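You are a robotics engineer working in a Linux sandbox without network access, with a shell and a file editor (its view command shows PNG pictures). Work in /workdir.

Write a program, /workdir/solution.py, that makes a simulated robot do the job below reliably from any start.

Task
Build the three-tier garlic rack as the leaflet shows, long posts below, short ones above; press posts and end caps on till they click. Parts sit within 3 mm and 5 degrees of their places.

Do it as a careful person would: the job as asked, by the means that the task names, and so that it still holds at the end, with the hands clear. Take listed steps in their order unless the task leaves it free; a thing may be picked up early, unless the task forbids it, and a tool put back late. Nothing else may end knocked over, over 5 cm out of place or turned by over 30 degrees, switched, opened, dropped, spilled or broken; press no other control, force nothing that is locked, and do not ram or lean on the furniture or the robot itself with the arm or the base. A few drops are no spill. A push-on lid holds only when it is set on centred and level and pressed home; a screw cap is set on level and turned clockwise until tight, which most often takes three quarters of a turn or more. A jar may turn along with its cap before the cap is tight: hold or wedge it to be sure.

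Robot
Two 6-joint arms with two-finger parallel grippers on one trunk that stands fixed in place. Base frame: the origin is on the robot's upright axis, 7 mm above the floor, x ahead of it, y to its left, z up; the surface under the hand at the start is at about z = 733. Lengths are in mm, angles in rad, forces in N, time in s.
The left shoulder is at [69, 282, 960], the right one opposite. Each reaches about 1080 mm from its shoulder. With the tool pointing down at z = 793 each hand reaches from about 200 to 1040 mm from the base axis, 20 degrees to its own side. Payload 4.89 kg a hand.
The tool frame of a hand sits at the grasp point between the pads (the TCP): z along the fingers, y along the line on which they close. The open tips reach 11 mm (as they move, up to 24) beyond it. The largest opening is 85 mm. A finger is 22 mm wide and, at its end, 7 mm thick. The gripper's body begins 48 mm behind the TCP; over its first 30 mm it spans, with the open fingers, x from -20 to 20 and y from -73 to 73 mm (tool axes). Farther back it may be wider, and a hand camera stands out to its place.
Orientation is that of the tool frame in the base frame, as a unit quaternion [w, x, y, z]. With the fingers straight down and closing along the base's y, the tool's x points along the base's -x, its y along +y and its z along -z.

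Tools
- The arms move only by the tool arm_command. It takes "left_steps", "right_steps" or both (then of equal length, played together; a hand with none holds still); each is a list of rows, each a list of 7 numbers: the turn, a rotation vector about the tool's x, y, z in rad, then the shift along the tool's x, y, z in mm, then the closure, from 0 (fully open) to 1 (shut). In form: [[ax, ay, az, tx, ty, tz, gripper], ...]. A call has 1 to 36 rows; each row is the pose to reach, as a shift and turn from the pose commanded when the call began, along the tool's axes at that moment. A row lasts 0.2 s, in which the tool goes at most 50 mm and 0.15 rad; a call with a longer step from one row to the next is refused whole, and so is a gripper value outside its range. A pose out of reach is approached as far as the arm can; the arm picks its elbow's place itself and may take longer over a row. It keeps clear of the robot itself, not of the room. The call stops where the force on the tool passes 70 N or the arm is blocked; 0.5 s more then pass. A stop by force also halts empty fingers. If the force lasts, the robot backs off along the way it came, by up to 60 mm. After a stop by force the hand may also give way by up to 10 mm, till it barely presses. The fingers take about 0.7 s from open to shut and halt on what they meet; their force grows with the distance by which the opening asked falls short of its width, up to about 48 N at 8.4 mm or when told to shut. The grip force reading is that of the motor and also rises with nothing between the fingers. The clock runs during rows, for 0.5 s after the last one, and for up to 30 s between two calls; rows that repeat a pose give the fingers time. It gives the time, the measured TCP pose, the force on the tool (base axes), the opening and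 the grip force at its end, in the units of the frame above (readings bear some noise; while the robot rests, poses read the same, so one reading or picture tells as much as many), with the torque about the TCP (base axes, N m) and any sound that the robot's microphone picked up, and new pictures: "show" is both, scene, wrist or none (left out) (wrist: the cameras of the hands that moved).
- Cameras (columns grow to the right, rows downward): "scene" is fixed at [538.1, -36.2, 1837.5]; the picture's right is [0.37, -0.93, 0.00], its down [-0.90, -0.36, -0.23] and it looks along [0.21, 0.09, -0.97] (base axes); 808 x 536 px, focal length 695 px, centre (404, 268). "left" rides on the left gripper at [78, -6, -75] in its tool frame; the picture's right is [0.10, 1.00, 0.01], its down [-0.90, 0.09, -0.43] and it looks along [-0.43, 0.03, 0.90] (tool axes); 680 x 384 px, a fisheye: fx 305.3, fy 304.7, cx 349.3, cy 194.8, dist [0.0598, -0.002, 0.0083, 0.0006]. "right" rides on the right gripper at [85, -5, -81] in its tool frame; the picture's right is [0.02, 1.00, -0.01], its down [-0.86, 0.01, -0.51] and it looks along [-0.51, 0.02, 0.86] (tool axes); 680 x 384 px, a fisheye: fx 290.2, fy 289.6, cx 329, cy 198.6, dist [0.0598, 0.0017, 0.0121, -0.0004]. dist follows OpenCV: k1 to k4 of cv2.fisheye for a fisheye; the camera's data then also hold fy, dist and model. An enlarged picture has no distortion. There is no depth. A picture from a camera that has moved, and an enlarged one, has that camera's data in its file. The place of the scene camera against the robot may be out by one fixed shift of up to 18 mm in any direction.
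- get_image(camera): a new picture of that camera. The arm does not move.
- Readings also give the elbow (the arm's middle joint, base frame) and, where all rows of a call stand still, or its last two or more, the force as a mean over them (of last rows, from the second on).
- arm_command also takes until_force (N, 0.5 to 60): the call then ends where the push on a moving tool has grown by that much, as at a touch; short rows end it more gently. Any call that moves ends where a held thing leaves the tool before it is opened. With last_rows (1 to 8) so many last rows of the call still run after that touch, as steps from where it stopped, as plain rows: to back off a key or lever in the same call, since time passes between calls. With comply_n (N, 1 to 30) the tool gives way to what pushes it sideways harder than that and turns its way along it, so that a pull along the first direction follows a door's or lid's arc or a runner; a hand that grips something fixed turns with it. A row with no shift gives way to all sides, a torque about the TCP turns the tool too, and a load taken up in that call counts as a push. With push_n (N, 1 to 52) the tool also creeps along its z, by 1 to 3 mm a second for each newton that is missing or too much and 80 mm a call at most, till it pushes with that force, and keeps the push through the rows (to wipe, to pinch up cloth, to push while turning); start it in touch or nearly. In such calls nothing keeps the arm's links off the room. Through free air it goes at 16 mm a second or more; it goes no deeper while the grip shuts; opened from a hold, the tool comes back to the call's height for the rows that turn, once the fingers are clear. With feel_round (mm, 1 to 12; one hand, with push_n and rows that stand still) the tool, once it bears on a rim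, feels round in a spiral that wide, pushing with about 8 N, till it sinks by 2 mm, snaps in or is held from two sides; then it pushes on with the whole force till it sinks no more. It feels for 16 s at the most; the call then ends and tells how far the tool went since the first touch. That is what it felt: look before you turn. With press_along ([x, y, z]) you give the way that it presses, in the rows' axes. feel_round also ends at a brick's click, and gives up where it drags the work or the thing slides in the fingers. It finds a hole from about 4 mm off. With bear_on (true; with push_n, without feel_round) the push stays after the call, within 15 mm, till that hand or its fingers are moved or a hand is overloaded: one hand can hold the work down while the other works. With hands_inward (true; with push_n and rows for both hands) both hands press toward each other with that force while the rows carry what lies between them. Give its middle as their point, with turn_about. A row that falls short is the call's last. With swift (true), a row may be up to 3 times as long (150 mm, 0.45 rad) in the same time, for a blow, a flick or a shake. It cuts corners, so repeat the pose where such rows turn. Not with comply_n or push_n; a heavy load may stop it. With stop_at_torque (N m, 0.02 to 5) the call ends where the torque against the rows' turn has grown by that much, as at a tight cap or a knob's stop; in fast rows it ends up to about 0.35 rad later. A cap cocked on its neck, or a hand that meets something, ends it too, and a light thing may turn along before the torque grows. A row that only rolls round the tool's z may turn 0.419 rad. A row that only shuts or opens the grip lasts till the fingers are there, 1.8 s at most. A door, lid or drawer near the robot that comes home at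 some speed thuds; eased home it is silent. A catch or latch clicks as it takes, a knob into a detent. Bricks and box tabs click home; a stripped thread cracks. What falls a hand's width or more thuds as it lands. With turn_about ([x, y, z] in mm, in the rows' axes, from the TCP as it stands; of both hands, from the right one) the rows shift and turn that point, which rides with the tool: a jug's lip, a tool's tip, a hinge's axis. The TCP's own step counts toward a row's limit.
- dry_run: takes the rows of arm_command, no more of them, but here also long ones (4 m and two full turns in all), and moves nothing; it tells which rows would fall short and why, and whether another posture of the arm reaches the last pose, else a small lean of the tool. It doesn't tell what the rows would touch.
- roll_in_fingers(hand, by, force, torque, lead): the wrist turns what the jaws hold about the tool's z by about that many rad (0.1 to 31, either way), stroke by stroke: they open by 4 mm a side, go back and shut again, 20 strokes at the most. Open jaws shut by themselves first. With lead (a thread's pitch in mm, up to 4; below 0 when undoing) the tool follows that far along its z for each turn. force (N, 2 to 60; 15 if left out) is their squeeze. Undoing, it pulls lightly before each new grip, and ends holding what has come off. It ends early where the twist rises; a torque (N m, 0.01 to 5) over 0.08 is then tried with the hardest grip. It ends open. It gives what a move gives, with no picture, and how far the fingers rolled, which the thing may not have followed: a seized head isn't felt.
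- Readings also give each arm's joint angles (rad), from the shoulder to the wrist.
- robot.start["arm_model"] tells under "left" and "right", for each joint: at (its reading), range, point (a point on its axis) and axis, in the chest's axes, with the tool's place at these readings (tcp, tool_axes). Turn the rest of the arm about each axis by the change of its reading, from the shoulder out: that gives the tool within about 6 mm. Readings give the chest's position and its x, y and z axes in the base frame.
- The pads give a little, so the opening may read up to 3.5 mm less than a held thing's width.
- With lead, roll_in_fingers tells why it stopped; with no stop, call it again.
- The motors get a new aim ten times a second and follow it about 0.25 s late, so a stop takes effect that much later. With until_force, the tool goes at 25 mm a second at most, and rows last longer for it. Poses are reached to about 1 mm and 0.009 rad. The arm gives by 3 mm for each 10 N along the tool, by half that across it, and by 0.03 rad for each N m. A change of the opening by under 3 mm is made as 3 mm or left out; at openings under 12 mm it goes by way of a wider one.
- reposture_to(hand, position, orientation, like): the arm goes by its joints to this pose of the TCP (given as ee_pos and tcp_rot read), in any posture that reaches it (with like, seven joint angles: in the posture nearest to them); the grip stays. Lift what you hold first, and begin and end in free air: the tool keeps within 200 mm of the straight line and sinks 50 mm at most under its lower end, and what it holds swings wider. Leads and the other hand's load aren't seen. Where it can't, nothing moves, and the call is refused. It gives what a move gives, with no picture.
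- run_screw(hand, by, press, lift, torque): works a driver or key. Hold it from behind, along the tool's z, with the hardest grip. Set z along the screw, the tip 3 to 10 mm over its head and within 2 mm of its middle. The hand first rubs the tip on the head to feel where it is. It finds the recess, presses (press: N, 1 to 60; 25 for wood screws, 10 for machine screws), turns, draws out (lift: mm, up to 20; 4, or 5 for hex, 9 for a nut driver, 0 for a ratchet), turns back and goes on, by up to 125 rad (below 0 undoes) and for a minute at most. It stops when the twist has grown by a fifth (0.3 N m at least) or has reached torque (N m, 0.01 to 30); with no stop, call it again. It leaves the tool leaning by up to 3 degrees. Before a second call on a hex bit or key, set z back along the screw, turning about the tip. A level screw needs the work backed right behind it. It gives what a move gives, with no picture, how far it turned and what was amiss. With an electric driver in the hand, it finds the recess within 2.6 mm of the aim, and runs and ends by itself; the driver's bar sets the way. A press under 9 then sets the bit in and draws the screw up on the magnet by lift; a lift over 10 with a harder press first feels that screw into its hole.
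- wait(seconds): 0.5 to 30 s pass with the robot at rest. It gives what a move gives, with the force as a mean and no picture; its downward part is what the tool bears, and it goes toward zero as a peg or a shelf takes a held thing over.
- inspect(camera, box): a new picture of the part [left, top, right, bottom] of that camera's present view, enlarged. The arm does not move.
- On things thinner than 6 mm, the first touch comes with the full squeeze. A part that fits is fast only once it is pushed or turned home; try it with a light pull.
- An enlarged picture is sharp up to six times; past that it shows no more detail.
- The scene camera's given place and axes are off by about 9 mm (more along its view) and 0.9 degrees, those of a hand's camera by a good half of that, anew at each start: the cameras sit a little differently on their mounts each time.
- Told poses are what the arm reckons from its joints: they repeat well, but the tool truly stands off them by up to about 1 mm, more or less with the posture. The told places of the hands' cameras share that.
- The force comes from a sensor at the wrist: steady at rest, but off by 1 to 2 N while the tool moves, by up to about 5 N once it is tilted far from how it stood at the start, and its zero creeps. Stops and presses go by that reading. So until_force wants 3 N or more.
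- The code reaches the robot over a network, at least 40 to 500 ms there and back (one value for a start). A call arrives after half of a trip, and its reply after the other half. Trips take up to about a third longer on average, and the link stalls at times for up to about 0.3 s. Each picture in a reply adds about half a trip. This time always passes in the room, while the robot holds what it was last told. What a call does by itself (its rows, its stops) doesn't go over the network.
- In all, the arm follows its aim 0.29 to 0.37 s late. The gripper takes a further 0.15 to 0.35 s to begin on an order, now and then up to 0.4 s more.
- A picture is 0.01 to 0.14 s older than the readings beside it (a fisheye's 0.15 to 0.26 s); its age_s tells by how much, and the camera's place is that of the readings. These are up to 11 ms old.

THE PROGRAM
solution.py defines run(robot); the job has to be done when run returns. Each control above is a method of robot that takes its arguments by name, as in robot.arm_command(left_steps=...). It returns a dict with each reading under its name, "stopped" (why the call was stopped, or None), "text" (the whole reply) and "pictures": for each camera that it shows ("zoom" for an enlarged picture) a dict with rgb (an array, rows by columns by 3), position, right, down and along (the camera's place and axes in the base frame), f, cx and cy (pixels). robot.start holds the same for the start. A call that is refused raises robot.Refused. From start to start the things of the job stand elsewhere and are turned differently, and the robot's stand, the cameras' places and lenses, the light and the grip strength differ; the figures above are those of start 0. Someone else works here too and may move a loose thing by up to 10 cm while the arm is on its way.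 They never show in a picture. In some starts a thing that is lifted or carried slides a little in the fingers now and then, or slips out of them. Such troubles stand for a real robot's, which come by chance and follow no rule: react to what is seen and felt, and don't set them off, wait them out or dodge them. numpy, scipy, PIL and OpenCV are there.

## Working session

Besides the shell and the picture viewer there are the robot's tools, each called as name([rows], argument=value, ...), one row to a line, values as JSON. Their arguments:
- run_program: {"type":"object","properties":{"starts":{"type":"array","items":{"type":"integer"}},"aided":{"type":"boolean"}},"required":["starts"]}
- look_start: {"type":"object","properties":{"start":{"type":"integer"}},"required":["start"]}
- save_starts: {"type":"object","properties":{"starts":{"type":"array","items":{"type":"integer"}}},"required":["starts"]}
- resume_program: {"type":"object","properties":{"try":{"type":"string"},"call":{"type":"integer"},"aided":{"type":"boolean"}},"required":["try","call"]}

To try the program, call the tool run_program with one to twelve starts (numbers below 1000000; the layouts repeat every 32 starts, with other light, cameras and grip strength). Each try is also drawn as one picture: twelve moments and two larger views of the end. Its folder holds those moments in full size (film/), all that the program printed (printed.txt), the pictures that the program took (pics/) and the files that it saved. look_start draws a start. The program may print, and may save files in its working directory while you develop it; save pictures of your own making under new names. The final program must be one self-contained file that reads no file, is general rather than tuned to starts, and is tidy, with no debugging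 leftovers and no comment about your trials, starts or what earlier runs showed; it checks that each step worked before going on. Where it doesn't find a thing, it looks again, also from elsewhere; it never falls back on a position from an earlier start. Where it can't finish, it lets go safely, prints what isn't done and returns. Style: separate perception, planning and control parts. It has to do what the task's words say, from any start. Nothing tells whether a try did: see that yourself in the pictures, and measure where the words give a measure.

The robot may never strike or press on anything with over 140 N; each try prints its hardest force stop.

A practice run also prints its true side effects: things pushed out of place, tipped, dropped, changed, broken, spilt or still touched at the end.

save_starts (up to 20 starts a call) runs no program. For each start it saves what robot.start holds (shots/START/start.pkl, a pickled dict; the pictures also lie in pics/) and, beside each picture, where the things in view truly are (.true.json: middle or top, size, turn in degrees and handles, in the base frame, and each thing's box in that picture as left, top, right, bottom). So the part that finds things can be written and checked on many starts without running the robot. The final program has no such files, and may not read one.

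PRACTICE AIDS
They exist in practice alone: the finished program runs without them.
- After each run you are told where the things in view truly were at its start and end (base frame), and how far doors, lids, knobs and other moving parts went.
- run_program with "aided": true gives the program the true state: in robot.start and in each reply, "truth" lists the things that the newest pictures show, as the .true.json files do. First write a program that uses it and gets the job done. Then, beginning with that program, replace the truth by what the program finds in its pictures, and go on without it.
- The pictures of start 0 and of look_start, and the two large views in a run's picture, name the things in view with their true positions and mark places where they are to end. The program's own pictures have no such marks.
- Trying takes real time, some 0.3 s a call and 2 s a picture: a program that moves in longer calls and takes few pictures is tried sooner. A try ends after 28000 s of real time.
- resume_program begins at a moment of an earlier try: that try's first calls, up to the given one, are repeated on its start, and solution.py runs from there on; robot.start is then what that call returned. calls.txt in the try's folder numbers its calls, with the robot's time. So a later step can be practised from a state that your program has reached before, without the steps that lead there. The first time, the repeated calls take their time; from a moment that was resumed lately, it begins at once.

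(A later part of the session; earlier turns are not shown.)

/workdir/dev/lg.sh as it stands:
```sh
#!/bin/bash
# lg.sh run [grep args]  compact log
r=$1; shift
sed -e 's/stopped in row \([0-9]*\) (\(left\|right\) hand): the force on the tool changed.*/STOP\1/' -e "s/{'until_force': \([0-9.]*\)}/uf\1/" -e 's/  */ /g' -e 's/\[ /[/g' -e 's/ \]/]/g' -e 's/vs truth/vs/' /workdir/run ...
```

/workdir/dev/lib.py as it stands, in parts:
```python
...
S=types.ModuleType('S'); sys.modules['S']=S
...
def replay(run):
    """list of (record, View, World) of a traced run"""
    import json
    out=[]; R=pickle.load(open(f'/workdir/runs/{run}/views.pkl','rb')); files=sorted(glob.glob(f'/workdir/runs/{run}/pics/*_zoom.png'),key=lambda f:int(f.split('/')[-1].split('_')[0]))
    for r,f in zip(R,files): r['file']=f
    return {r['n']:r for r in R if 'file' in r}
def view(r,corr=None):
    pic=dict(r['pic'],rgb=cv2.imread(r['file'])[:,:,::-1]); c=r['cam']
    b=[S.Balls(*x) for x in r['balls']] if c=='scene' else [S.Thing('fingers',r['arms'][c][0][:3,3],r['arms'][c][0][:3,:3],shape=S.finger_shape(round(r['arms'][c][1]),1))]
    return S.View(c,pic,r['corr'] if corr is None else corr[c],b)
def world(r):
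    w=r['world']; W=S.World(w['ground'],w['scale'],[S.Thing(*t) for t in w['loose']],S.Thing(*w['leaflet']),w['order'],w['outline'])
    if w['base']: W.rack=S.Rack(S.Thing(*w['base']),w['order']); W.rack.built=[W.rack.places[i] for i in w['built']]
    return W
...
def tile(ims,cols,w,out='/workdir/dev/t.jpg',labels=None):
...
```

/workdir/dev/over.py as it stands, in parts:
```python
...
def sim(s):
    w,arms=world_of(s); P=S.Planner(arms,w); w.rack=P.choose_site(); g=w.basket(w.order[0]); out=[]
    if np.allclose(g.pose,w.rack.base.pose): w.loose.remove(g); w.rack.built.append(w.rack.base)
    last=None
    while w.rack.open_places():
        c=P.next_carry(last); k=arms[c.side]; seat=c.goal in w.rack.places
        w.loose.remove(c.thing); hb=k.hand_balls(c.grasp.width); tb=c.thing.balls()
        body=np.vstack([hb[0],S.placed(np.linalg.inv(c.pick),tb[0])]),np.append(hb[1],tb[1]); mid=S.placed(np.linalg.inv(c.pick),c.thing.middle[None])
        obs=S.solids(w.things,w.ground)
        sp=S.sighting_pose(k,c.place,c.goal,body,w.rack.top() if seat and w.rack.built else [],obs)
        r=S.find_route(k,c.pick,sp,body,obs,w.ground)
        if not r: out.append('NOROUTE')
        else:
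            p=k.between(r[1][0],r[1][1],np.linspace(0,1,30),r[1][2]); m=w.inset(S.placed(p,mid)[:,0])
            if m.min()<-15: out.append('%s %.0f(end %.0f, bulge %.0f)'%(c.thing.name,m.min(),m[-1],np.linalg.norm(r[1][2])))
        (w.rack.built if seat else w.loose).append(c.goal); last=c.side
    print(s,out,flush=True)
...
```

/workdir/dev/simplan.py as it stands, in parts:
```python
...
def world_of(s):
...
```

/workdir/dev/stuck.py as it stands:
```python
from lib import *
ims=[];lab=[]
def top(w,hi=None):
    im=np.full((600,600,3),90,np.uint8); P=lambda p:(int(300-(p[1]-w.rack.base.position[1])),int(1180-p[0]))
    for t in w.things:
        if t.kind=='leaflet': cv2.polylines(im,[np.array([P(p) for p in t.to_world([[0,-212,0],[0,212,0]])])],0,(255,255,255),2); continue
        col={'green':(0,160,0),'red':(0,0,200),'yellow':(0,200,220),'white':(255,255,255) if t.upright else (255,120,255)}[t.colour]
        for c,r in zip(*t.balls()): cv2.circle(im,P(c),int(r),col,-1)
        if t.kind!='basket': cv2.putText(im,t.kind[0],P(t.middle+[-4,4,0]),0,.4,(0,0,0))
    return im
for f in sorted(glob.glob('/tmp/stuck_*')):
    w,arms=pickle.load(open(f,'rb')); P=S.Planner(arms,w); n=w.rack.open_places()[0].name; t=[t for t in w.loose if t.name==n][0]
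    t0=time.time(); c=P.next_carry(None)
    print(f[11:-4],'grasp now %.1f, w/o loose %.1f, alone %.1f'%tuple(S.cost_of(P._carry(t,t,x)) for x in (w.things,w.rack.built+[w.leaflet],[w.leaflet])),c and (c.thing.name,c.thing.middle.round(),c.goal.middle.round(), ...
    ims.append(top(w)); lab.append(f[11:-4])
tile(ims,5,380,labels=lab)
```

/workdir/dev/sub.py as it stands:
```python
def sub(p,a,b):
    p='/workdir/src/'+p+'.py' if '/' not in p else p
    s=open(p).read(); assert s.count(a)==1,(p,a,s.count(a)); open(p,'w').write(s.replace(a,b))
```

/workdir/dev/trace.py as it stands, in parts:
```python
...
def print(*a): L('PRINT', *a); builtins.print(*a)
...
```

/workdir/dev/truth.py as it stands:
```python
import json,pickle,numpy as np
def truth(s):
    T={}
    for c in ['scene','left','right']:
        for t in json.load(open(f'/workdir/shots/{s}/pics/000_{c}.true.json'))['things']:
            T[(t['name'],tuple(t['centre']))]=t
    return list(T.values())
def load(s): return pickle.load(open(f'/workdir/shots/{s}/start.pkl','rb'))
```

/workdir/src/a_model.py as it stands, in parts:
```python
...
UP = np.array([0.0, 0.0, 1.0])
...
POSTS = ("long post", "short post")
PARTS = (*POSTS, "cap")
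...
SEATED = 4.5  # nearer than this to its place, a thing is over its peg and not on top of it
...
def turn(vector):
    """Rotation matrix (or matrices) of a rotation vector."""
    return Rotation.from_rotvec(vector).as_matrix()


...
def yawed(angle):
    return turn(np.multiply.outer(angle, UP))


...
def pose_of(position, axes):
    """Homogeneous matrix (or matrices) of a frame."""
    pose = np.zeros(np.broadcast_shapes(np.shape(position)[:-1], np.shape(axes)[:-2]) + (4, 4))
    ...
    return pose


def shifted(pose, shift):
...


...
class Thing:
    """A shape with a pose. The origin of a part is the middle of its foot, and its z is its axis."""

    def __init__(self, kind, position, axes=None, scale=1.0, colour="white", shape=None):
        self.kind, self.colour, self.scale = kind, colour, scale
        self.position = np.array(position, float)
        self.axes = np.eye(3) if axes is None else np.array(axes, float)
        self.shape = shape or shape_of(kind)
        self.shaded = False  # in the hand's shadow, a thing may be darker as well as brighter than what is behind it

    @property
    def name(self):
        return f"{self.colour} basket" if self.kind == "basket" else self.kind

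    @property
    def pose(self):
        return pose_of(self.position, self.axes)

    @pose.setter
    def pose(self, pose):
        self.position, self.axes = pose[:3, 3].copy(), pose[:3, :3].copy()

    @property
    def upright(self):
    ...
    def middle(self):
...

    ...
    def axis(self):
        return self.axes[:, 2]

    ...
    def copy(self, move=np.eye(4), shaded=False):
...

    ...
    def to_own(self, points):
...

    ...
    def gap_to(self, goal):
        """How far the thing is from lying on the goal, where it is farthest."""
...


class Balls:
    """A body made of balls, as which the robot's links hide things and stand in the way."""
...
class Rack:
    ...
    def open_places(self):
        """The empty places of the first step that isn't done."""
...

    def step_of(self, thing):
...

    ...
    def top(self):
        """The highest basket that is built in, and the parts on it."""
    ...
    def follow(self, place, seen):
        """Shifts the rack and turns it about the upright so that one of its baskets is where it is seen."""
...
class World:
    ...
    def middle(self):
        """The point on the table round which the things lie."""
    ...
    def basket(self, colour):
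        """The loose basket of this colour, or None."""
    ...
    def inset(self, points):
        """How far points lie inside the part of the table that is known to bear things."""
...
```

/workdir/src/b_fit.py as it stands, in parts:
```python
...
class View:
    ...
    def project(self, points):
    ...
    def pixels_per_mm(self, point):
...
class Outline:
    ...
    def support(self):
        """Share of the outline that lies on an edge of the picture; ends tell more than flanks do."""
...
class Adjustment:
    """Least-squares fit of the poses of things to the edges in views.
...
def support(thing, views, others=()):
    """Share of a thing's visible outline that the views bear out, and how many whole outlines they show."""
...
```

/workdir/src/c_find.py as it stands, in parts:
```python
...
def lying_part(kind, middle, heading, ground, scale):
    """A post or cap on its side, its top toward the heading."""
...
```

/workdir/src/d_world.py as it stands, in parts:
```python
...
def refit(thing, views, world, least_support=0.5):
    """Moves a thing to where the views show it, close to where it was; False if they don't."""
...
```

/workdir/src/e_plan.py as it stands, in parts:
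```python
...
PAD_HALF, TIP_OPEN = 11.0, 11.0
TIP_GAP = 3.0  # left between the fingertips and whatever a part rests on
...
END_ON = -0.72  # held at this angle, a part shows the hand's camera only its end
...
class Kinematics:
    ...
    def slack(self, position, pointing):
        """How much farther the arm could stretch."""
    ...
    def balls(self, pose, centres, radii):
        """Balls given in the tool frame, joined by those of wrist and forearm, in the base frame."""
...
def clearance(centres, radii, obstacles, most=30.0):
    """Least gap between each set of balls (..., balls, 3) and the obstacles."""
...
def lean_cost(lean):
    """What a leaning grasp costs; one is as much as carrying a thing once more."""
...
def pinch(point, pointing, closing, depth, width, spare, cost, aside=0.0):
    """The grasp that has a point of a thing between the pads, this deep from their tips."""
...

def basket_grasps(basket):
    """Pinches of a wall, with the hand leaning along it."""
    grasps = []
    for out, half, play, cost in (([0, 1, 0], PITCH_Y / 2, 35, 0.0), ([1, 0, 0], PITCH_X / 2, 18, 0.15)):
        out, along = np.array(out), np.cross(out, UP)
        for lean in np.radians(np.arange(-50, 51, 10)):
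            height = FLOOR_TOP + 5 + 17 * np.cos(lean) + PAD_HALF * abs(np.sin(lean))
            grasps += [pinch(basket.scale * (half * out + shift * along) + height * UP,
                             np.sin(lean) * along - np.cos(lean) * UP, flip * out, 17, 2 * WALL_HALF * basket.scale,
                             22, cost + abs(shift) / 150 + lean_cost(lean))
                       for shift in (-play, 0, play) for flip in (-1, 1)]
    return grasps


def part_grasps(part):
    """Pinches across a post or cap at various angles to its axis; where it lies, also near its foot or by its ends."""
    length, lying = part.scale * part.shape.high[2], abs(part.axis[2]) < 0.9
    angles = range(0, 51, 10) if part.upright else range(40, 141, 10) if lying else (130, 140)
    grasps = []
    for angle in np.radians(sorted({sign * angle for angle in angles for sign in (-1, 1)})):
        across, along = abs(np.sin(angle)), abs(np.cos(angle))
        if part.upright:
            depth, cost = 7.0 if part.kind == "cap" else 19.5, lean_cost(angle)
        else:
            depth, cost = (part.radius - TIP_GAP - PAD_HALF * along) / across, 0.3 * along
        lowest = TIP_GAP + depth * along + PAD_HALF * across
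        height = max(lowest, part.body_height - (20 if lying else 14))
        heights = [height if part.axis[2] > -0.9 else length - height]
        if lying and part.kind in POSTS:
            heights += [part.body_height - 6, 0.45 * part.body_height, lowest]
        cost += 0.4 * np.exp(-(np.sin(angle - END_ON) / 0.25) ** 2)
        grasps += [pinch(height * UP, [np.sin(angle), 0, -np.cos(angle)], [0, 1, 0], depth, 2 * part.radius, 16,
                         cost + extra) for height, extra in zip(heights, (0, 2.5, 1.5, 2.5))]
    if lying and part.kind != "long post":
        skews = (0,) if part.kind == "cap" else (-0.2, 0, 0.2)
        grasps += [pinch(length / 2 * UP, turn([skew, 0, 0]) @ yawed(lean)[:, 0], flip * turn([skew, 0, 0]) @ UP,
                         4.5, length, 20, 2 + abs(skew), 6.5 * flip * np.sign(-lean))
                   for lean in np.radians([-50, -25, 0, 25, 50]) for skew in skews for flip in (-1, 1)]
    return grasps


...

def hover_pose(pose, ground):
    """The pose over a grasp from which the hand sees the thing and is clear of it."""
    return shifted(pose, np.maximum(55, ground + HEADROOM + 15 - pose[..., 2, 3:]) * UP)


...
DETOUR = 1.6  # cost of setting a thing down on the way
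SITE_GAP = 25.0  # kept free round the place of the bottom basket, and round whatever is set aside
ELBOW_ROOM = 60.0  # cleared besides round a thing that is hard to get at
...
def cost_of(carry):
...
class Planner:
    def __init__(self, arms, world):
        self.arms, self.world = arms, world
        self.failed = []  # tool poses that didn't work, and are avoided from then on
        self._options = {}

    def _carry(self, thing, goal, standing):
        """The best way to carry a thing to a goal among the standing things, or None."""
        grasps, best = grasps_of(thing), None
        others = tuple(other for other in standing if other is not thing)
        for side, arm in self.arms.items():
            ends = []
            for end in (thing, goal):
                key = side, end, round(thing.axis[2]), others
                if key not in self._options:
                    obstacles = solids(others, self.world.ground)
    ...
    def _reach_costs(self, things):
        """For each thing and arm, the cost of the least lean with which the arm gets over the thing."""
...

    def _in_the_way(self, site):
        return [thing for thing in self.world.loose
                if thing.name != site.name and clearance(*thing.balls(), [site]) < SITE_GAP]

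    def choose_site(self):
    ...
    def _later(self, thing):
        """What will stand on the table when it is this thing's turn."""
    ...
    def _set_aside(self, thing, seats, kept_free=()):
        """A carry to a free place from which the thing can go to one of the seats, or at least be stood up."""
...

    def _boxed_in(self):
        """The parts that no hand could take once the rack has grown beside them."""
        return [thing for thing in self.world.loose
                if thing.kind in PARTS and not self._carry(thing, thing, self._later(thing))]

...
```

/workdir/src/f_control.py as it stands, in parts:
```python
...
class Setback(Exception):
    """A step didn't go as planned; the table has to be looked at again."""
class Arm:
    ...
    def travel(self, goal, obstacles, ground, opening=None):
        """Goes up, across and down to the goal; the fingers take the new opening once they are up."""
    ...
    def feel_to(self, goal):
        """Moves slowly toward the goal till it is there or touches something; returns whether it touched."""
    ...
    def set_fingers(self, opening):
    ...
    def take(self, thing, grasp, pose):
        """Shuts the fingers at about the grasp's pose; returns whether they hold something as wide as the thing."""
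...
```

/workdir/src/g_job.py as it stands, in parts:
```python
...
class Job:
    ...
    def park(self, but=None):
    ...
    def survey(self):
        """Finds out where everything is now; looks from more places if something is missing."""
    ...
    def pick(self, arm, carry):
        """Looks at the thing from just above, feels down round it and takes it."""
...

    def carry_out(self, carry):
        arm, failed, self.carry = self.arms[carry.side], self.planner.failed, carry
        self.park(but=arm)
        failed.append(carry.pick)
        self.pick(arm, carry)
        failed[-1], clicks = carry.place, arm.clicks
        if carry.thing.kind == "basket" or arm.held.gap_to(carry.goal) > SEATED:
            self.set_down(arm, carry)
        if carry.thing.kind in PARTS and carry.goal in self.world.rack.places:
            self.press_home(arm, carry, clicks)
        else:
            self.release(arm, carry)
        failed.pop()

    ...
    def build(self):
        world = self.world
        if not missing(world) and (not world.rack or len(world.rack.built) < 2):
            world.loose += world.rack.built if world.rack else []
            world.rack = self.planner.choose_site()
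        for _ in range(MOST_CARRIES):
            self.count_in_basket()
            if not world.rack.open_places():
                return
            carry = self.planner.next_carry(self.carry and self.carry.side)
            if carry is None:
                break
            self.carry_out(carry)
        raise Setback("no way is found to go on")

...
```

View /workdir/dev/t.jpg

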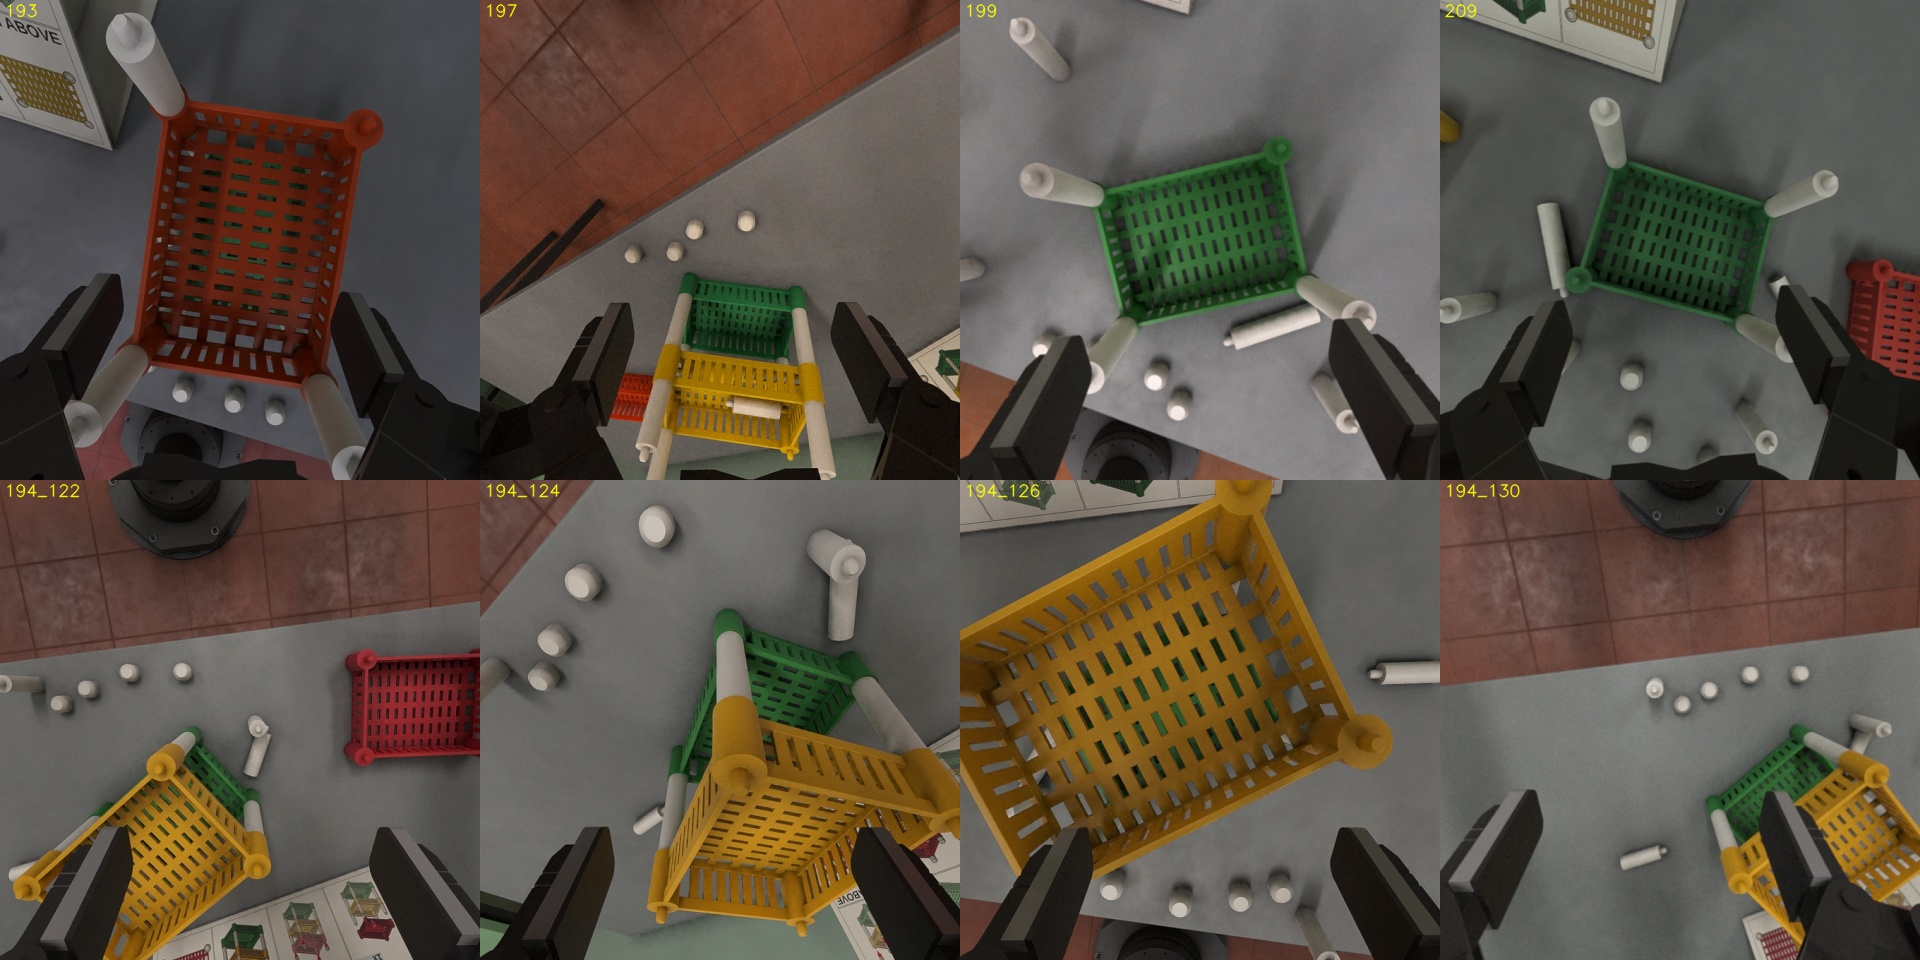

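```bash
cd /workdir/dev && cat > mkstuck.py <<'EOF'
from simplan import *
for run in sys.argv[1:]:
    s=int(run.split('start')[1]); R=replay(run); w=world(R[list(R)[-1]]); arms=world_of(s%32)[1]
    pickle.dump((w,arms),open(f'/workdir/dev/cases/stuck_{s}.pkl','wb'))
EOF
mkdir -p cases; cp /tmp/stuck_* cases/; python mkstuck.py 019_start{193,197,199,204,209}; sed -i "s#glob.glob('/tmp/stuck_\*')#glob.glob((sys.argv[1:] or ['/tmp'])[0]+'/stuck_*')#; s#f\[11:-4\]#f.split('stuck_')[1][:-4]#g" stuck.py; python stuck.py cases; python - <<'EOF'
from lib import *
for s in (193,197,199,204,209):
    w,arms=pickle.load(open(f'cases/stuck_{s}.pkl','rb')); n=w.rack.open_places()[0].name; t=[t for t in w.loose if t.name==n][0]
    b=w.rack.base
    print(s,'own mid',(b.to_own(t.middle)*b.scale).round(),'axis',(t.axis@b.axes).round(2),'gap',S.clearance(*t.balls(),w.rack.built),'scale',w.scale, 'slack vert',[round(a.slack(t.middle+[0,0,70],-S.UP)) for a in arms.values()])
EOF
grep -B1 -A12 "CARRY right short post \[106" ../runs/011_start12/log.txt | sed 's/  */ /g' | cut -c1-150
```

```text
12_move_8 grasp now inf, w/o loose inf, alone inf None 0.7s
193 grasp now inf, w/o loose inf, alone 0.0 None 0.2s
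197 grasp now inf, w/o loose inf, alone 0.0 None 1.0s
199 grasp now inf, w/o loose inf, alone 0.0 None 0.8s
204 grasp now inf, w/o loose inf, alone 4.0 None 0.8s
209 grasp now inf, w/o loose inf, alone 0.0 None 0.5s
9_drop_12 grasp now inf, w/o loose inf, alone 0.0 None 0.4s
193 own mid [-10.  78.  35.] axis [-0.  0.  1.] gap 5.035105172468839 scale 1.0108479648300475 slack vert [97, 43]
197 own mid [ 27. -21. 141.] axis [-1.    0.01 -0.01] gap -1.5317856642873586 scale 1.0096199677710918 slack vert [-21, -20]
199 own mid [-48. 105.  10.] axis [ 0.99  0.11 -0.  ] gap 14.911714274929505 scale 1.0495166643971823 slack vert [10, 143]
204 own mid [ -37. -187.   10.] axis [0.88 0.48 0.  ] gap 30.0 scale 0.9308410817845792 slack vert [-220, -133]
209 own mid [118.  41.  10.] axis [-0.46  0.89  0.  ] gap 0.42087580866042273 scale 1.0064915643277796 slack vert [3, 32]
[107 290] cmd r {'until_force': 28.0} [833.9, -49.4, 943.2] F [0.2, -0.1, 3.9] w 18.5 snap stopped in row 7 (right hand): the force on the tool change
[108 292] CARRY right short post [1066. -117. 748.] -> [ 872. -140. 748.] aside lean 40/11 camz -0.2 cost 3.7
[110 298] refit short post True d [ 0.8 -1.5 0. ] tilt [ 2. 0. -0.] gap 1.8 sup [0.97 1. ] vs truth [0.2 0. 1.3] tilt 90
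[111 304] cmd r {'until_force': 6.0} [1063.8, -120.0, 762.5] F [1.4, 0.8, -0.4] w 85.1 
[114 314] held short post d [-1. 0.1 -0.1] tilt [-0. -2. -0.] sup [0.9 0.93] vs truth [-0.1 0.2 0.8] tilt 90
[114 314] aim [ 840.97 -135.85 762.33] w 66.0
[116 318] cmd r {'until_force': 6.0} [841.2, -135.9, 762.9] F [0.4, 0.8, 1.2] w 66.0 stopped in row 6 (right hand): the force on the tool changed by a
[119 322] refit short post True d [0.5 1.4 0. ] tilt [ 0. -3. 0.] gap 1.4 sup [0.96 1. ] vs truth [0.5 0.3 0.8] tilt 90
[119 322] CARRY left short post [ 841. -139. 748.] -> [997. 45. 896.] seat lean 40/50 camz -0.8 cost 0.3
[123 339] refit short post True d [-0. 0.4 0. ] tilt [ 0. -0. -0.] gap 0.4 sup [1. 1.] vs truth [0.5 0.6 0.8] tilt 90
[124 345] cmd l {'until_force': 6.0} [821.5, -138.1, 766.5] F [-0.1, -1.2, 0.7] w 35.3 
[128 359] held short post d [ 0. 0.2 -0.7] tilt [ 0. -0. -0.] sup [0.9 0.67] vs truth [-0.3 0.9 -0.5] tilt 1
[129 359] rack True d [ 0.9 0.6 -0.4] rot [-1. 2. 0.] sup [1. 0.3] vs truth [-0.4 0.5 0.1] tilt 0
[129 359] aim [978.92 43.69 947.91] w 18.5
```

```bash
cd /workdir/dev && cat > /tmp/e3.py <<'EOF'
import sys,re; sys.path.insert(0,'/workdir/dev')
from sub import sub
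p='/workdir/src/e_plan.py'; s=open(p).read()
a=s.index('def part_grasps(part):'); b=s.index('def hover_pose(')
s=s[:a]+'''def standing_grasps(part):
    """Pinches across the upper end of a post or cap that stands, upright or upside down."""
    grasps = []
    for angle in np.radians(range(-70, 71, 10) if part.upright else (-140, -130, 130, 140)):
        depth = 7.0 if part.kind == "cap" else 19.5
        height = max(TIP_GAP + depth * abs(np.cos(angle)) + PAD_HALF * abs(np.sin(angle)), part.body_height - 14)
        if part.upright:
            grasps.append(pinch_across(part, height, angle, depth, 16, lean_cost(angle)))
        else:
            grasps.append(pinch_across(part, part.length - height, angle, depth, 16, 0.2))
    return grasps


def lying_grasps(part):
    """Pinches of a post or cap on its side. All but the full one near its top are for tight spots."""
    grasps = []
    for angle in np.radians([*range(-140, -39, 10), *range(40, 141, 10)]):
        across, along = abs(np.sin(angle)), abs(np.cos(angle))
        full = (part.radius - TIP_GAP - PAD_HALF * along) / across
        for depth, spare, cost in ((full, 16, 0.3 * along), (min(full, 2.5), 8, 0.3 * along + 1.2)):
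            lowest = TIP_GAP + depth * along + PAD_HALF * across
            heights = [max(lowest, part.body_height - 20)]
            heights += [0.45 * part.body_height, part.body_height - 6, lowest] if part.kind in POSTS else []
            grasps += [pinch_across(part, height, angle, depth, spare, cost + extra)
                       for height, extra in zip(heights, (0, 1.5, 2.5, 2.5))]
    for lean in np.radians(np.arange(-50, 51, 12.5)) if part.kind != "long post" else ():
        depth = (part.radius - 1.5) / (np.cos(lean) + abs(np.sin(lean))) if lean else 3.5
        grasps += [pinch(part.length / 2 * UP, turn([skew, 0, 0]) @ yawed(lean)[:, 0], flip * turn([skew, 0, 0]) @ UP,
                         depth, part.length, 18, 2 + abs(skew), (depth - PAD_HALF) * flip * np.sign(lean))
                   for skew in ((0,) if part.kind == "cap" else (-0.2, 0, 0.2)) for flip in (-1, 1)]
    return grasps


def grasps_of(thing):
    if thing.kind == "basket":
        return basket_grasps(thing)
    return standing_grasps(thing) if abs(thing.axis[2]) > 0.9 else lying_grasps(thing)


'''+s[b:]
a=s.index('    def _boxed_in(self):')
s=s[:a]+'''    def _clear(self, things, kept_free=()):
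        """A carry that sets one of the things aside, or None."""
        carries = (self._set_aside(thing, self.world.rack.step_of(thing), kept_free)[0] for thing in things)
        return next(filter(None, carries), None)

    def _look_ahead(self):
        """A carry for a part that would be hard to take once the rack has grown beside it, or None."""
        for thing in self.world.loose:
            later = cost_of(self._carry(thing, thing, self._later(thing))) if thing.kind in PARTS else 0.0
            if later > AWKWARD:
                carry, cost = self._set_aside(thing, self.world.rack.step_of(thing))
                if carry and cost - carry.cost + 1 < later:
                    return carry
        return None

    def _slides(self, thing):
        """Ways to slide the rack clear of a thing: their cost, the carry and the room that the rack sweeps."""
        world, rack = self.world, self.world.rack
        top, (centres, radii) = rack.top()[0], rack.base.balls()
        for shift in np.vstack([length * yawed(np.radians(np.arange(0, 360, 30)))[:, :, 0] for length in (30, 65, 110)]):
            moved = {place: place.copy(pose_of(shift, np.eye(3))) for place in rack.places}
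            standing = [*(moved[place] for place in rack.built), world.leaflet]
            path = centres + np.linspace(0, 1, 8)[:, None, None] * shift
            gaps = clearance(path, radii, [thing])
            reach = self._reach_costs([moved[place] for place in rack.steps[-1] if place not in rack.built]).min(1)
            if (gaps.min() < min(gaps[0], 8) - 1 or reach.max() > AWKWARD or world.inset(path[-1]).min() < -25
                    or clearance(path[-1], radii, [world.leaflet]) < SITE_GAP):
                continue
            freed = self._carry(thing, thing, standing)
            carry = freed and self._carry(top, moved[top], world.things, standing + world.loose)
            if carry and np.allclose(shifted(carry.pick, shift), carry.place):
                cost = freed.cost + reach.sum() + np.linalg.norm(shift) / 100
                yield cost, carry, Balls(path[2:].reshape(-1, 3), np.tile(radii, 6))

    def _make_room(self, thing):
        """A carry that frees a thing that no hand gets at, by taking away a neighbour or by sliding the rack."""
        world = self.world
        if self._carry(thing, thing, [*world.rack.built, world.leaflet]):
            centres, radii = thing.balls()
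            room = Balls(centres, radii + ELBOW_ROOM)
            return self._clear(self._near(room, SITE_GAP, thing), [room])
        slides = list(self._slides(thing)) if world.rack.built and thing.position[2] < world.ground + 30 else []
        for _, slide, swept in sorted(slides, key=lambda way: way[0] + len(self._near(way[2], 8, thing)))[:4]:
            hindrances = self._near(swept, 8, thing)
            carry = self._clear(hindrances, [swept]) if hindrances else slide
            if carry:
                return carry
        return None

    def _to_a_seat(self, things, seats):
        """A carry that takes one of the things to a seat or on the way there; the hardest seats come first."""
        carries = [[self._carry(thing, seat, self.world.things) for seat in seats] for thing in things]
        for carry in sum(carries, []):
            if carry and carry.thing.gap_to(carry.goal) < 4 * SEATED:
                return carry
        costs = np.array([[cost_of(carry) for carry in row] for row in carries])
        pairs = list(zip(*linear_sum_assignment(np.minimum(costs, 4.0))))
        hardness = self._reach_costs(seats).min(1)
        pairs.sort(key=lambda pair: (costs[pair] > AWKWARD, -hardness[pair[1]]
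                                     - 0.1 * (getattr(carries[pair[0]][pair[1]], "side", None) == self._last_side)))
        for row, column in pairs:
            direct, detour, cost = carries[row][column], None, np.inf
            if cost_of(direct) > AWKWARD:
                detour, cost = self._set_aside(things[row], [seats[column]])
            if direct or detour:
                return detour if cost + 1 < cost_of(direct) else direct
        return None

    def next_carry(self):
        """What to do next, or None if no way is found."""
        rack, self._options = self.world.rack, {}
        seats = rack.open_places()
        things = [] if rack.built else self._in_the_way(rack.base)
        if things:
            carry = self._clear(things)
        else:
            things = [thing for thing in self.world.loose if thing.name == seats[0].name]
            carry = (rack.built and self._look_ahead()) or (things and self._to_a_seat(things, seats))
        carry = carry or next(filter(None, map(self._make_room, things)), None)
        self._last_side = carry and carry.side
        return carry

'''
open(p,'w').write(s)
sub('e_plan','''def basket_grasps(basket):''','''def pinch_across(part, height, angle, depth, spare, cost):
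    """The grasp across a post or cap, with the fingers at this angle to its axis."""
    cost += 0.4 * np.exp(-(np.sin(angle - END_ON) / 0.25) ** 2)
    return pinch(height * UP, [np.sin(angle), 0, -np.cos(angle)], [0, 1, 0], depth, 2 * part.radius, spare, cost)


def basket_grasps(basket):''')
sub('e_plan','''        self._options = {}

    def _carry(self, thing, goal, standing):
        """The best way to carry a thing to a goal among the standing things, or None."""
        grasps, best = grasps_of(thing), None
        others = tuple(other for other in standing if other is not thing)
        for side, arm in self.arms.items():
            ends = []
            for end in (thing, goal):
                key = side, end, round(thing.axis[2]), others
''','''        self._options, self._last_side = {}, None

    def _carry(self, thing, goal, standing, standing_at_goal=None):
        """The best way to carry a thing to a goal among the standing things, or None."""
        grasps, best = grasps_of(thing), None
        for side, arm in self.arms.items():
            ends = []
            for end, others in ((thing, standing), (goal, standing_at_goal or standing)):
                others = tuple(other for other in others if other not in (thing, goal))
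                key = side, end, len(grasps), others
''')
sub('e_plan','''    def _in_the_way(self, site):
        return [thing for thing in self.world.loose
                if thing.name != site.name and clearance(*thing.balls(), [site]) < SITE_GAP]
''','''    def _near(self, solid, within, but):
        """The loose things, but one, that come this near to a solid; the nearest first."""
        gaps = {thing: clearance(*thing.balls(), [solid]) for thing in self.world.loose if thing is not but}
        return sorted((thing for thing in gaps if gaps[thing] < within), key=gaps.get)

    def _in_the_way(self, site):
        return self._near(site, SITE_GAP, self.world.basket(site.colour))
''')
sub('e_plan','''SITE_GAP = 25.0 ''','''AWKWARD = 2.5  # from this cost on, a detour is looked for
SITE_GAP = 25.0 ''')
sub('a_model','''    @property
    def body_height(self):''','''    @property
    def length(self):
        return self.scale * self.shape.high[2]

    @property
    def body_height(self):''')
sub('g_job','self.planner.next_carry(self.carry and self.carry.side)','self.planner.next_carry()')
sub('g_job','''    def carry_out(self, carry):
        arm, failed, self.carry = self.arms[carry.side], self.planner.failed, carry
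        self.park(but=arm)
        failed.append(carry.pick)
        self.pick(arm, carry)
''','''    def slide_rack(self, arm, carry):
        """Slides the rack gently over the table, by its top basket, and looks where it has got to."""
        self.travel(arm, hover_pose(carry.pick, self.ground), carry.grasp.opening)
        if arm.feel_to(carry.pick) or not arm.take(carry.thing.copy(), carry.grasp, carry.pick):
            raise Setback("the rack isn't where it was")
        try:
            arm.feel_to(shifted(arm.pose, carry.goal.position - carry.thing.position))
            self.world.rack.follow(carry.thing, arm.held)
        finally:
            arm.set_fingers(carry.grasp.opening)
        self.survey()

    def carry_out(self, carry):
        arm, failed, self.carry = self.arms[carry.side], self.planner.failed, carry
        self.park(but=arm)
        failed.append(carry.pick)
        if carry.thing in self.world.rack.built:
            self.slide_rack(arm, carry)
            return
        self.pick(arm, carry)
''')
EOF
python /tmp/e3.py; sed -i 's/next_carry(last)/next_carry()/; s/next_carry(None)/next_carry()/' *.py; tail -c 100 ../src/e_plan.py | cat -A | tail -3; head -3 ../src/f_control.py
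cat > finish.py <<'EOF'
from lib import *
def finish(w,arms,P=None):
    P=P or S.Planner(arms,w); out=[]
    for n in range(40):
        for seat in w.rack.open_places():
            b=w.basket(seat.colour) if seat.kind=='basket' else None
            if b and b.gap_to(seat)<=S.SEATED: w.loose.remove(b); w.rack.built.append(seat)
        if not w.rack.open_places(): return True,out
        c=P.next_carry()
        if not c: return False,out+['STUCK']
        out.append(apply(w,c))
    return False,out+['LOOP']
def apply(w,c):
    if c.thing in w.rack.built:
        d=(c.goal.position-c.thing.position)[:2].round(); w.rack.follow(c.thing,c.goal); return 'SLIDE%s'%d
    w.loose.remove(c.thing); seat=c.goal in w.rack.places and c.thing.kind!='basket'
    (w.rack.built if seat else w.loose).append(c.goal if seat else c.goal.copy())
    return '%s%s%s%d/%.1f'%('' if c.goal in w.rack.places else '*',c.thing.name[0],c.side[0].upper(),round(np.degrees(np.arccos(min(1,-c.place[2,2])))),c.cost)
if __name__=='__main__':
    for f in sorted(glob.glob((sys.argv[1:] or ['cases'])[0]+'/stuck_*')):
        t0=time.time(); ok,out=finish(*pickle.load(open(f,'rb'))); print(f,ok,' '.join(out),'%.0fs'%(time.time()-t0),flush=True)
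EOF
python finish.py
```

```text
        self._last_side = carry and carry.side$
        return carry$
$

# ======================================================================================
# Control: one arm
cases/stuck_12_move_8.pkl False STUCK 2s
cases/stuck_193.pkl True SLIDE[-32. -56.] sL30/0.3 yL10/0.0 cL20/0.2 cL10/0.1 cR20/0.2 cR10/0.1 2s
cases/stuck_197.pkl False *sL15/2.1 sL50/0.2 rR10/0.1 cR20/0.2 cR10/0.1 cL10/0.1 STUCK 8s
cases/stuck_199.pkl True *lR80/3.2 lR20/0.1 rR0/0.1 sR20/0.2 sR0/0.0 sL20/0.1 sL0/0.0 yL10/0.2 cR30/0.5 cR10/0.1 cL20/0.2 cL10/0.1 4s
cases/stuck_204.pkl True SLIDE[-26.  15.] *sR25/3.2 sL50/0.3 rR20/0.1 cL30/0.6 cL20/0.2 cR20/0.2 cR10/0.1 8s
cases/stuck_209.pkl True *lL15/3.2 lR60/0.7 rR0/0.0 sR50/0.2 sR20/0.1 sR10/0.0 sR0/0.0 yR20/0.4 cR30/0.6 cR20/0.2 cR10/0.2 cR10/0.1 5s
cases/stuck_9_drop_12.pkl True SLIDE[ 15. -26.] *cL30/0.4 cR50/0.4 3s
```

```bash
cd /workdir/dev && cat > /tmp/e4.py <<'EOF'
import sys,re; sys.path.insert(0,'/workdir/dev')
from sub import sub
sub('a_model','''    @property
    def upright(self):
        return self.axis[2] > 0.9
''','''    @property
    def upright(self):
        return self.axis[2] > 0.9

    @property
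    def lying(self):
        return abs(self.axis[2]) <= 0.9
''')
sub('e_plan','standing_grasps(thing) if abs(thing.axis[2]) > 0.9 else lying_grasps(thing)','lying_grasps(thing) if thing.lying else standing_grasps(thing)')
sub('e_plan','key = side, end, len(grasps), others','key = side, end, thing.upright, thing.lying, others')
EOF
python /tmp/e4.py; ./lg.sh 019_start197 -E "^\[(3[5-9]|4)" | grep -v "short post False" | tail -12 | cut -c1-150; cat > t1.py <<'EOF'
from lib import *
R=replay('019_start197'); ks=list(R)
sc=[k for k in ks if R[k]['cam']=='scene'][1:]
for k in sc[-8:]:
    w=world(R[k]); print(k,[(t.middle.round(1),t.axis[:2].round(2)) for t in w.loose if t.kind=='cap'][:2])
EOF
python t1.py | sed 's/array//g;s/  */ /g'
```

```text
[372 1160] stock 3s 7 missing {} new []
[372 1160] PRINT Looking again: no way is found to go on.
[390 1219] rack True d [-0. 0.1 -0.] rot [-1. 1. -1.] sup [0.63 4.95] vs [1.1 1.7 -0.9] tilt 0
[390 1219] refit cap False d [0. 0. 0.] tilt [0. 0. 0.] gap 0.0 sup [0.46 7.] vs [-0.2 0.1 -1.2] tilt 0
[390 1219] refit cap False d [0. 0. 0.] tilt [0. 0. 0.] gap 0.0 sup [0.51 5.4] vs [0.9 0.3 -1.2] tilt 0
[390 1219] stock 12s 7 missing {'cap': 2} new []
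[402 1271] rack True d [0.2 -0. -0.] rot [-2. -1. 1.] sup [0.66 7.35] vs [1.3 1.7 -1.] tilt 0
[402 1271] stock 16s 11 missing {'cap': 1} new [('cap', array([682., -31., 755.]), array([-0., -0., 1.]))]
[413 1317] rack True d [0.1 0.1 0.1] rot [-1. -1. -0.] sup [0.66 9.66] vs [1.3 1.8 -0.8] tilt 0
[413 1317] stock 13s 15 missing {} new [('cap', array([663., 16., 755.]), array([0., 0., 1.]))]
[413 1317] PRINT Looking again: no way is found to go on.
[414 1335] PRINT Not done: a short post isn't on; a red basket isn't on; a cap isn't on; a cap isn't on; a cap isn't on; a cap isn't on.
239 [(([682.4, 85.3, 754.8]), ([-0., -0.])), (([661.8, 16. , 754.8]), ([-0., 0.]))]
272 [(([682.3, 85.3, 754.8]), ([-0., -0.])), (([661.8, 16.1, 754.8]), ([-0., 0.]))]
290 [(([682.4, 85.3, 754.8]), ([-0., -0.])), (([661.7, 16.1, 754.8]), ([-0., 0.]))]
307 [(([682.5, 85.5, 754.8]), ([-0., -0.])), (([661.7, 16.2, 754.8]), ([-0., 0.]))]
324 [(([682.6, 85.2, 754.8]), ([-0., -0.])), (([661.8, 16. , 754.8]), ([-0., 0.]))]
341 [(([682.5, 85.5, 754.8]), ([-0., -0.])), (([661.7, 16.3, 754.8]), ([-0., 0.]))]
358 [(([682.4, 85.2, 754.8]), ([-0., -0.])), (([661.8, 16.1, 754.8]), ([-0., 0.]))]
375 [(([682.2, 85.3, 754.8]), ([-0., -0.])), (([661.8, 16.1, 754.8]), ([-0., 0.]))]
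```

```bash
cd /workdir/dev && cat > t2.py <<'EOF'
"""support of known things in later surveys: unmoved vs moved"""
from lib import *
import re
for run in sys.argv[1:]:
    R=replay(run); ks=list(R); sc=[i for i,k in enumerate(ks) if R[k]['cam']=='scene'][1:5]; lo=[];hi=[]
    for i in sc:
        if i+7>len(ks): continue
        V=[view(R[k]) for k in ks[i:i+7]]; w=world(R[ks[i+6]]); T=sum((R[k]['truth'] for k in ks[i:i+7]),[])
        for t in w.loose:
            d=min([np.linalg.norm(t.middle-x['centre']) for x in T if t.name in x['name']]+[99]); u=t.copy(); S.refit(u,V,types.SimpleNamespace(things=[x for x in w.things if x is not t],ground=w.ground),0)
            b=S.support(u,V,[x for x in w.things if x is not t])[0]
            (lo if d<3.5 else hi).append((round(b,2),t.name,round(d),round(u.gap_to(t),1)))
    print(run,sorted(lo)[:2],'MOVED',sorted(hi)[-3:],flush=True)
EOF
export OMP_NUM_THREADS=1; (python t2.py 019_start{192,193,194,197,199,201} 018_start{150,169} > o1.txt 2>&1 & python t2.py 019_start{203,204,209,215,218,222} 018_start180 > o2.txt 2>&1; wait); cat o1.txt o2.txt | sed 's/np.float64//g' | tr -d "'()"
```

```text
019_start192 [0.75, cap, 1, 0.1, 0.76, short post, 1, 0.1] MOVED []
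019_start193 [0.75, cap, 0, 0.1, 0.77, cap, 0, 0.1] MOVED []
019_start194 [0.69, short post, 1, 0.2, 0.71, cap, 1, 0.1] MOVED []
019_start197 [0.51, cap, 1, 0.3, 0.53, cap, 1, 0.3] MOVED [0.94, red basket, 4, 0.2, 0.94, red basket, 4, 0.2, 0.94, red basket, 4, 1.2]
019_start199 [0.66, cap, 1, 0.2, 0.66, cap, 1, 0.3] MOVED []
019_start201 [0.63, cap, 0, 0.1, 0.64, cap, 0, 0.2] MOVED []
018_start150 [0.62, cap, 1, 0.4, 0.66, cap, 1, 0.4] MOVED []
018_start169 [0.73, cap, 1, 0.3, 0.74, cap, 1, 0.2] MOVED []
019_start203 [0.69, cap, 1, 0.2, 0.69, cap, 1, 0.3] MOVED []
019_start204 [0.61, short post, 3, 0.2, 0.63, short post, 2, 0.2] MOVED []
019_start209 [0.63, cap, 1, 0.2, 0.64, cap, 1, 0.2] MOVED []
019_start215 [0.61, cap, 1, 0.1, 0.62, cap, 1, 0.1] MOVED []
019_start218 [0.64, cap, 1, 0.3, 0.68, cap, 1, 0.0] MOVED [0.15, red basket, 79, 11.6]
019_start222 [0.63, cap, 1, 0.2, 0.65, long post, 1, 0.1] MOVED []
018_start180 [0.76, cap, 1, 0.4, 0.76, cap, 2, 0.1] MOVED [0.09, red basket, 72, 47.8]
```

```bash
cd /workdir/dev && grep -H "refit cap True" ../runs/01[12678]*/log.txt ../runs/019*/log.txt | grep -v "tilt [0-9]$" | sed 's/  */ /g; s#../runs/##; s#/log.txt##' | cut -c1-150; ./lg.sh 019_start218 -E "^\[35[0-6]" | grep refit; python - <<'EOF'
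import re,glob,numpy as np
v=[float(m[1]) for f in glob.glob('/workdir/runs/01[126789]*/log.txt') for l in open(f) for m in [re.search(r'refit cap True.*sup \[ ?([\d.]+).*tilt \d$',l.strip())] if m]
print(len(v),np.percentile(v,[0,2,5,10,25,50,75]))
EOF
```

```text
011_start14:[200 522] refit cap True d [ 0.6 -0.3 0. ] tilt [ 5. -7. 0.] gap 0.7 sup [0.91 1. ] vs truth [-0.4 0.6 1.4] tilt 90
016_start30:[255 597] refit cap True d [-0.7 0.7 0. ] tilt [ 6. -6. 0.] gap 0.9 sup [0.95 1. ] vs truth [-0.7 0.5 -0.2] tilt 90
017_start149:[287 814] refit cap True d [-0.1 -0.4 0. ] tilt [-1. 1. 0.] gap 0.4 sup [1. 1.] vs truth [-0. 0.3 2.2] tilt 90
018_start150:[211 567] refit cap True d [0.2 0.1 0. ] tilt [-3. -3. -0.] gap 0.1 sup [1. 1.] vs truth [ 0.3 -0. 1.2] tilt 90
019_start218:[361 1094] refit cap True d [ 2.1 -0.7 -0. ] tilt [ 0. 7. -0.] gap 2.2 sup [0.79 1. ] vs truth [0.1 0.3 1.8] tilt 90
019_start218:[365 1110] refit cap True d [-1.2 0.9 0. ] tilt [0. 1. 0.] gap 1.5 sup [0.66 1. ] vs truth [-1. 1.3 1.8] tilt 90
019_start218:[416 1292] refit cap True d [0.1 0.7 0. ] tilt [ 0. -23. 0.] gap 0.4 sup [0.95 1. ] vs truth [ 0.2 -0.1 1.8] tilt 90
019_start222:[313 881] refit cap True d [0.1 0.6 0. ] tilt [ 14. -117. 0.] gap 0.7 sup [0.75 1. ] vs truth [0.4 0.3 0.1] tilt 90
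019_start222:[362 1014] refit cap True d [-0. 0.6 0. ] tilt [ 5. -13. 0.] gap 0.4 sup [0.98 1. ] vs truth [0.6 0.8 0.1] tilt 90
[351 1068] refit cap True d [-3.4 1.7 -0.] tilt [0. 0. 0.] gap 3.8 sup [0.94 0.74] vs [-5.1 -1.9 1.2] tilt 0
228 [0.62   0.7854 0.79   0.82   0.84   0.86   0.88  ]
```

```bash
cd /workdir/dev && cat > t3.py <<'EOF'
from lib import *
def rivals(t,w):
    x,y=t.middle[:2]; g=w.ground
    return [S.Thing("cap",[x,y,g],scale=w.scale),S.Thing("cap",[x,y,g+S.CAP_HEIGHT*w.scale],S.turn([np.pi,0,0]),w.scale),*(S.lying_part("cap",t.middle,h,g,w.scale) for h in np.radians(np.arange(0,360,30)))]
ims=[];lab=[]
for run,n in [('019_start218',351),('019_start218',365),('019_start222',313),('019_start222',362),('019_start218',416),('011_start14',200),('018_start150',211),('017_start149',287)]:
    R=replay(run); ks=list(R); i=max(i for i,k in enumerate(ks) if R[k]['cam']=='scene' and k<n); w=world(R[n]); v=view(R[n])
    tool=R[n]['arms'][R[n]['cam']][0]; t=min((t for t in w.loose if t.kind=='cap'),key=lambda t:np.linalg.norm((t.middle-tool[:3,3])[:2])); oth=[x for x in w.things if x is not t]
    for name,V in (('survey',[view(R[k]) for k in ks[i:i+7]]),('close',[v])):
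        if name=='survey' and n==365: continue
        res=[]
        for r in rivals(t,w):
            S.Adjustment([r],V,S.ON_TABLE,oth).run(3)
            res.append((S.support(r,V,oth)[0],S.support(r.copy(shaded=True),V,oth)[0],'U' if r.upright else '%d'%np.degrees(np.arctan2(r.axis[1],r.axis[0])) if r.lying else 'D',r))
        top=sorted(res[2:],key=lambda x:-x[0])[:4]
        print(run,n,name,' | '.join('%s %.2f/%.2f'%(x[2],x[0],x[1]) for x in res[:2]+top))
    c=v.project(t.middle).astype(int); h=int(22*v.pixels_per_mm(t.middle)); ims.append(cv2.imread(R[n]['file'])[max(c[1]-h,0):c[1]+h,max(c[0]-h,0):c[0]+h]); lab.append(run[9:]+'_%d'%n)
tile(ims,8,220,labels=lab)
EOF
python t3.py
```

```text
019_start218 351 survey U 0.68/0.70 | D 0.80/0.76 | -108 0.70/0.59 | 84 0.69/0.61 | -93 0.67/0.57 | 0 0.67/0.65
019_start218 351 close U 0.72/0.77 | D 0.94/0.73 | -65 0.73/0.61 | 98 0.72/0.58 | -133 0.72/0.55 | 166 0.72/0.57
019_start218 365 close U 0.25/0.27 | D 0.58/0.59 | 0 1.00/0.98 | 91 0.72/0.71 | -92 0.66/0.65 | 179 0.66/0.67
019_start222 313 survey U 0.43/0.50 | D 0.53/0.60 | -175 0.58/0.66 | 178 0.53/0.62 | 98 0.51/0.71 | 97 0.50/0.69
019_start222 313 close U 0.31/0.30 | D 0.58/0.61 | 99 0.95/0.92 | 99 0.95/0.94 | -170 0.72/0.68 | -168 0.72/0.69
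019_start222 362 survey U 0.32/0.35 | D 0.64/0.54 | -159 0.92/0.85 | -159 0.91/0.84 | -152 0.85/0.80 | 22 0.63/0.54
019_start222 362 close U 0.29/0.31 | D 0.54/0.56 | -158 0.98/0.98 | -158 0.98/0.98 | 109 0.74/0.75 | -66 0.71/0.70
019_start218 416 survey U 0.43/0.45 | D 0.54/0.46 | 0 0.88/0.84 | 1 0.88/0.85 | -4 0.84/0.83 | 175 0.70/0.68
019_start218 416 close U 0.29/0.33 | D 0.58/0.59 | 0 0.95/0.95 | -91 0.71/0.69 | -89 0.66/0.65 | 91 0.66/0.71
011_start14 200 survey U 0.32/0.39 | D 0.50/0.50 | -146 0.79/0.82 | -148 0.76/0.80 | -152 0.74/0.73 | 11 0.51/0.48
011_start14 200 close U 0.33/0.32 | D 0.50/0.51 | -146 0.92/0.91 | -147 0.91/0.93 | -149 0.87/0.91 | -57 0.71/0.67
018_start150 211 survey U 0.40/0.48 | D 0.57/0.59 | -37 0.89/0.90 | -37 0.88/0.89 | 30 0.56/0.57 | -83 0.53/0.57
018_start150 211 close U 0.56/0.59 | D 0.69/0.69 | -38 1.00/0.99 | -37 1.00/1.00 | -130 0.66/0.73 | 50 0.66/0.65
017_start149 287 survey U 0.36/0.39 | D 0.43/0.42 | -140 0.73/0.73 | -140 0.71/0.75 | 41 0.49/0.53 | 131 0.45/0.47
017_start149 287 close U 0.42/0.40 | D 0.65/0.60 | -140 1.00/1.00 | -140 1.00/1.00 | -49 0.73/0.77 | -48 0.71/0.72
```

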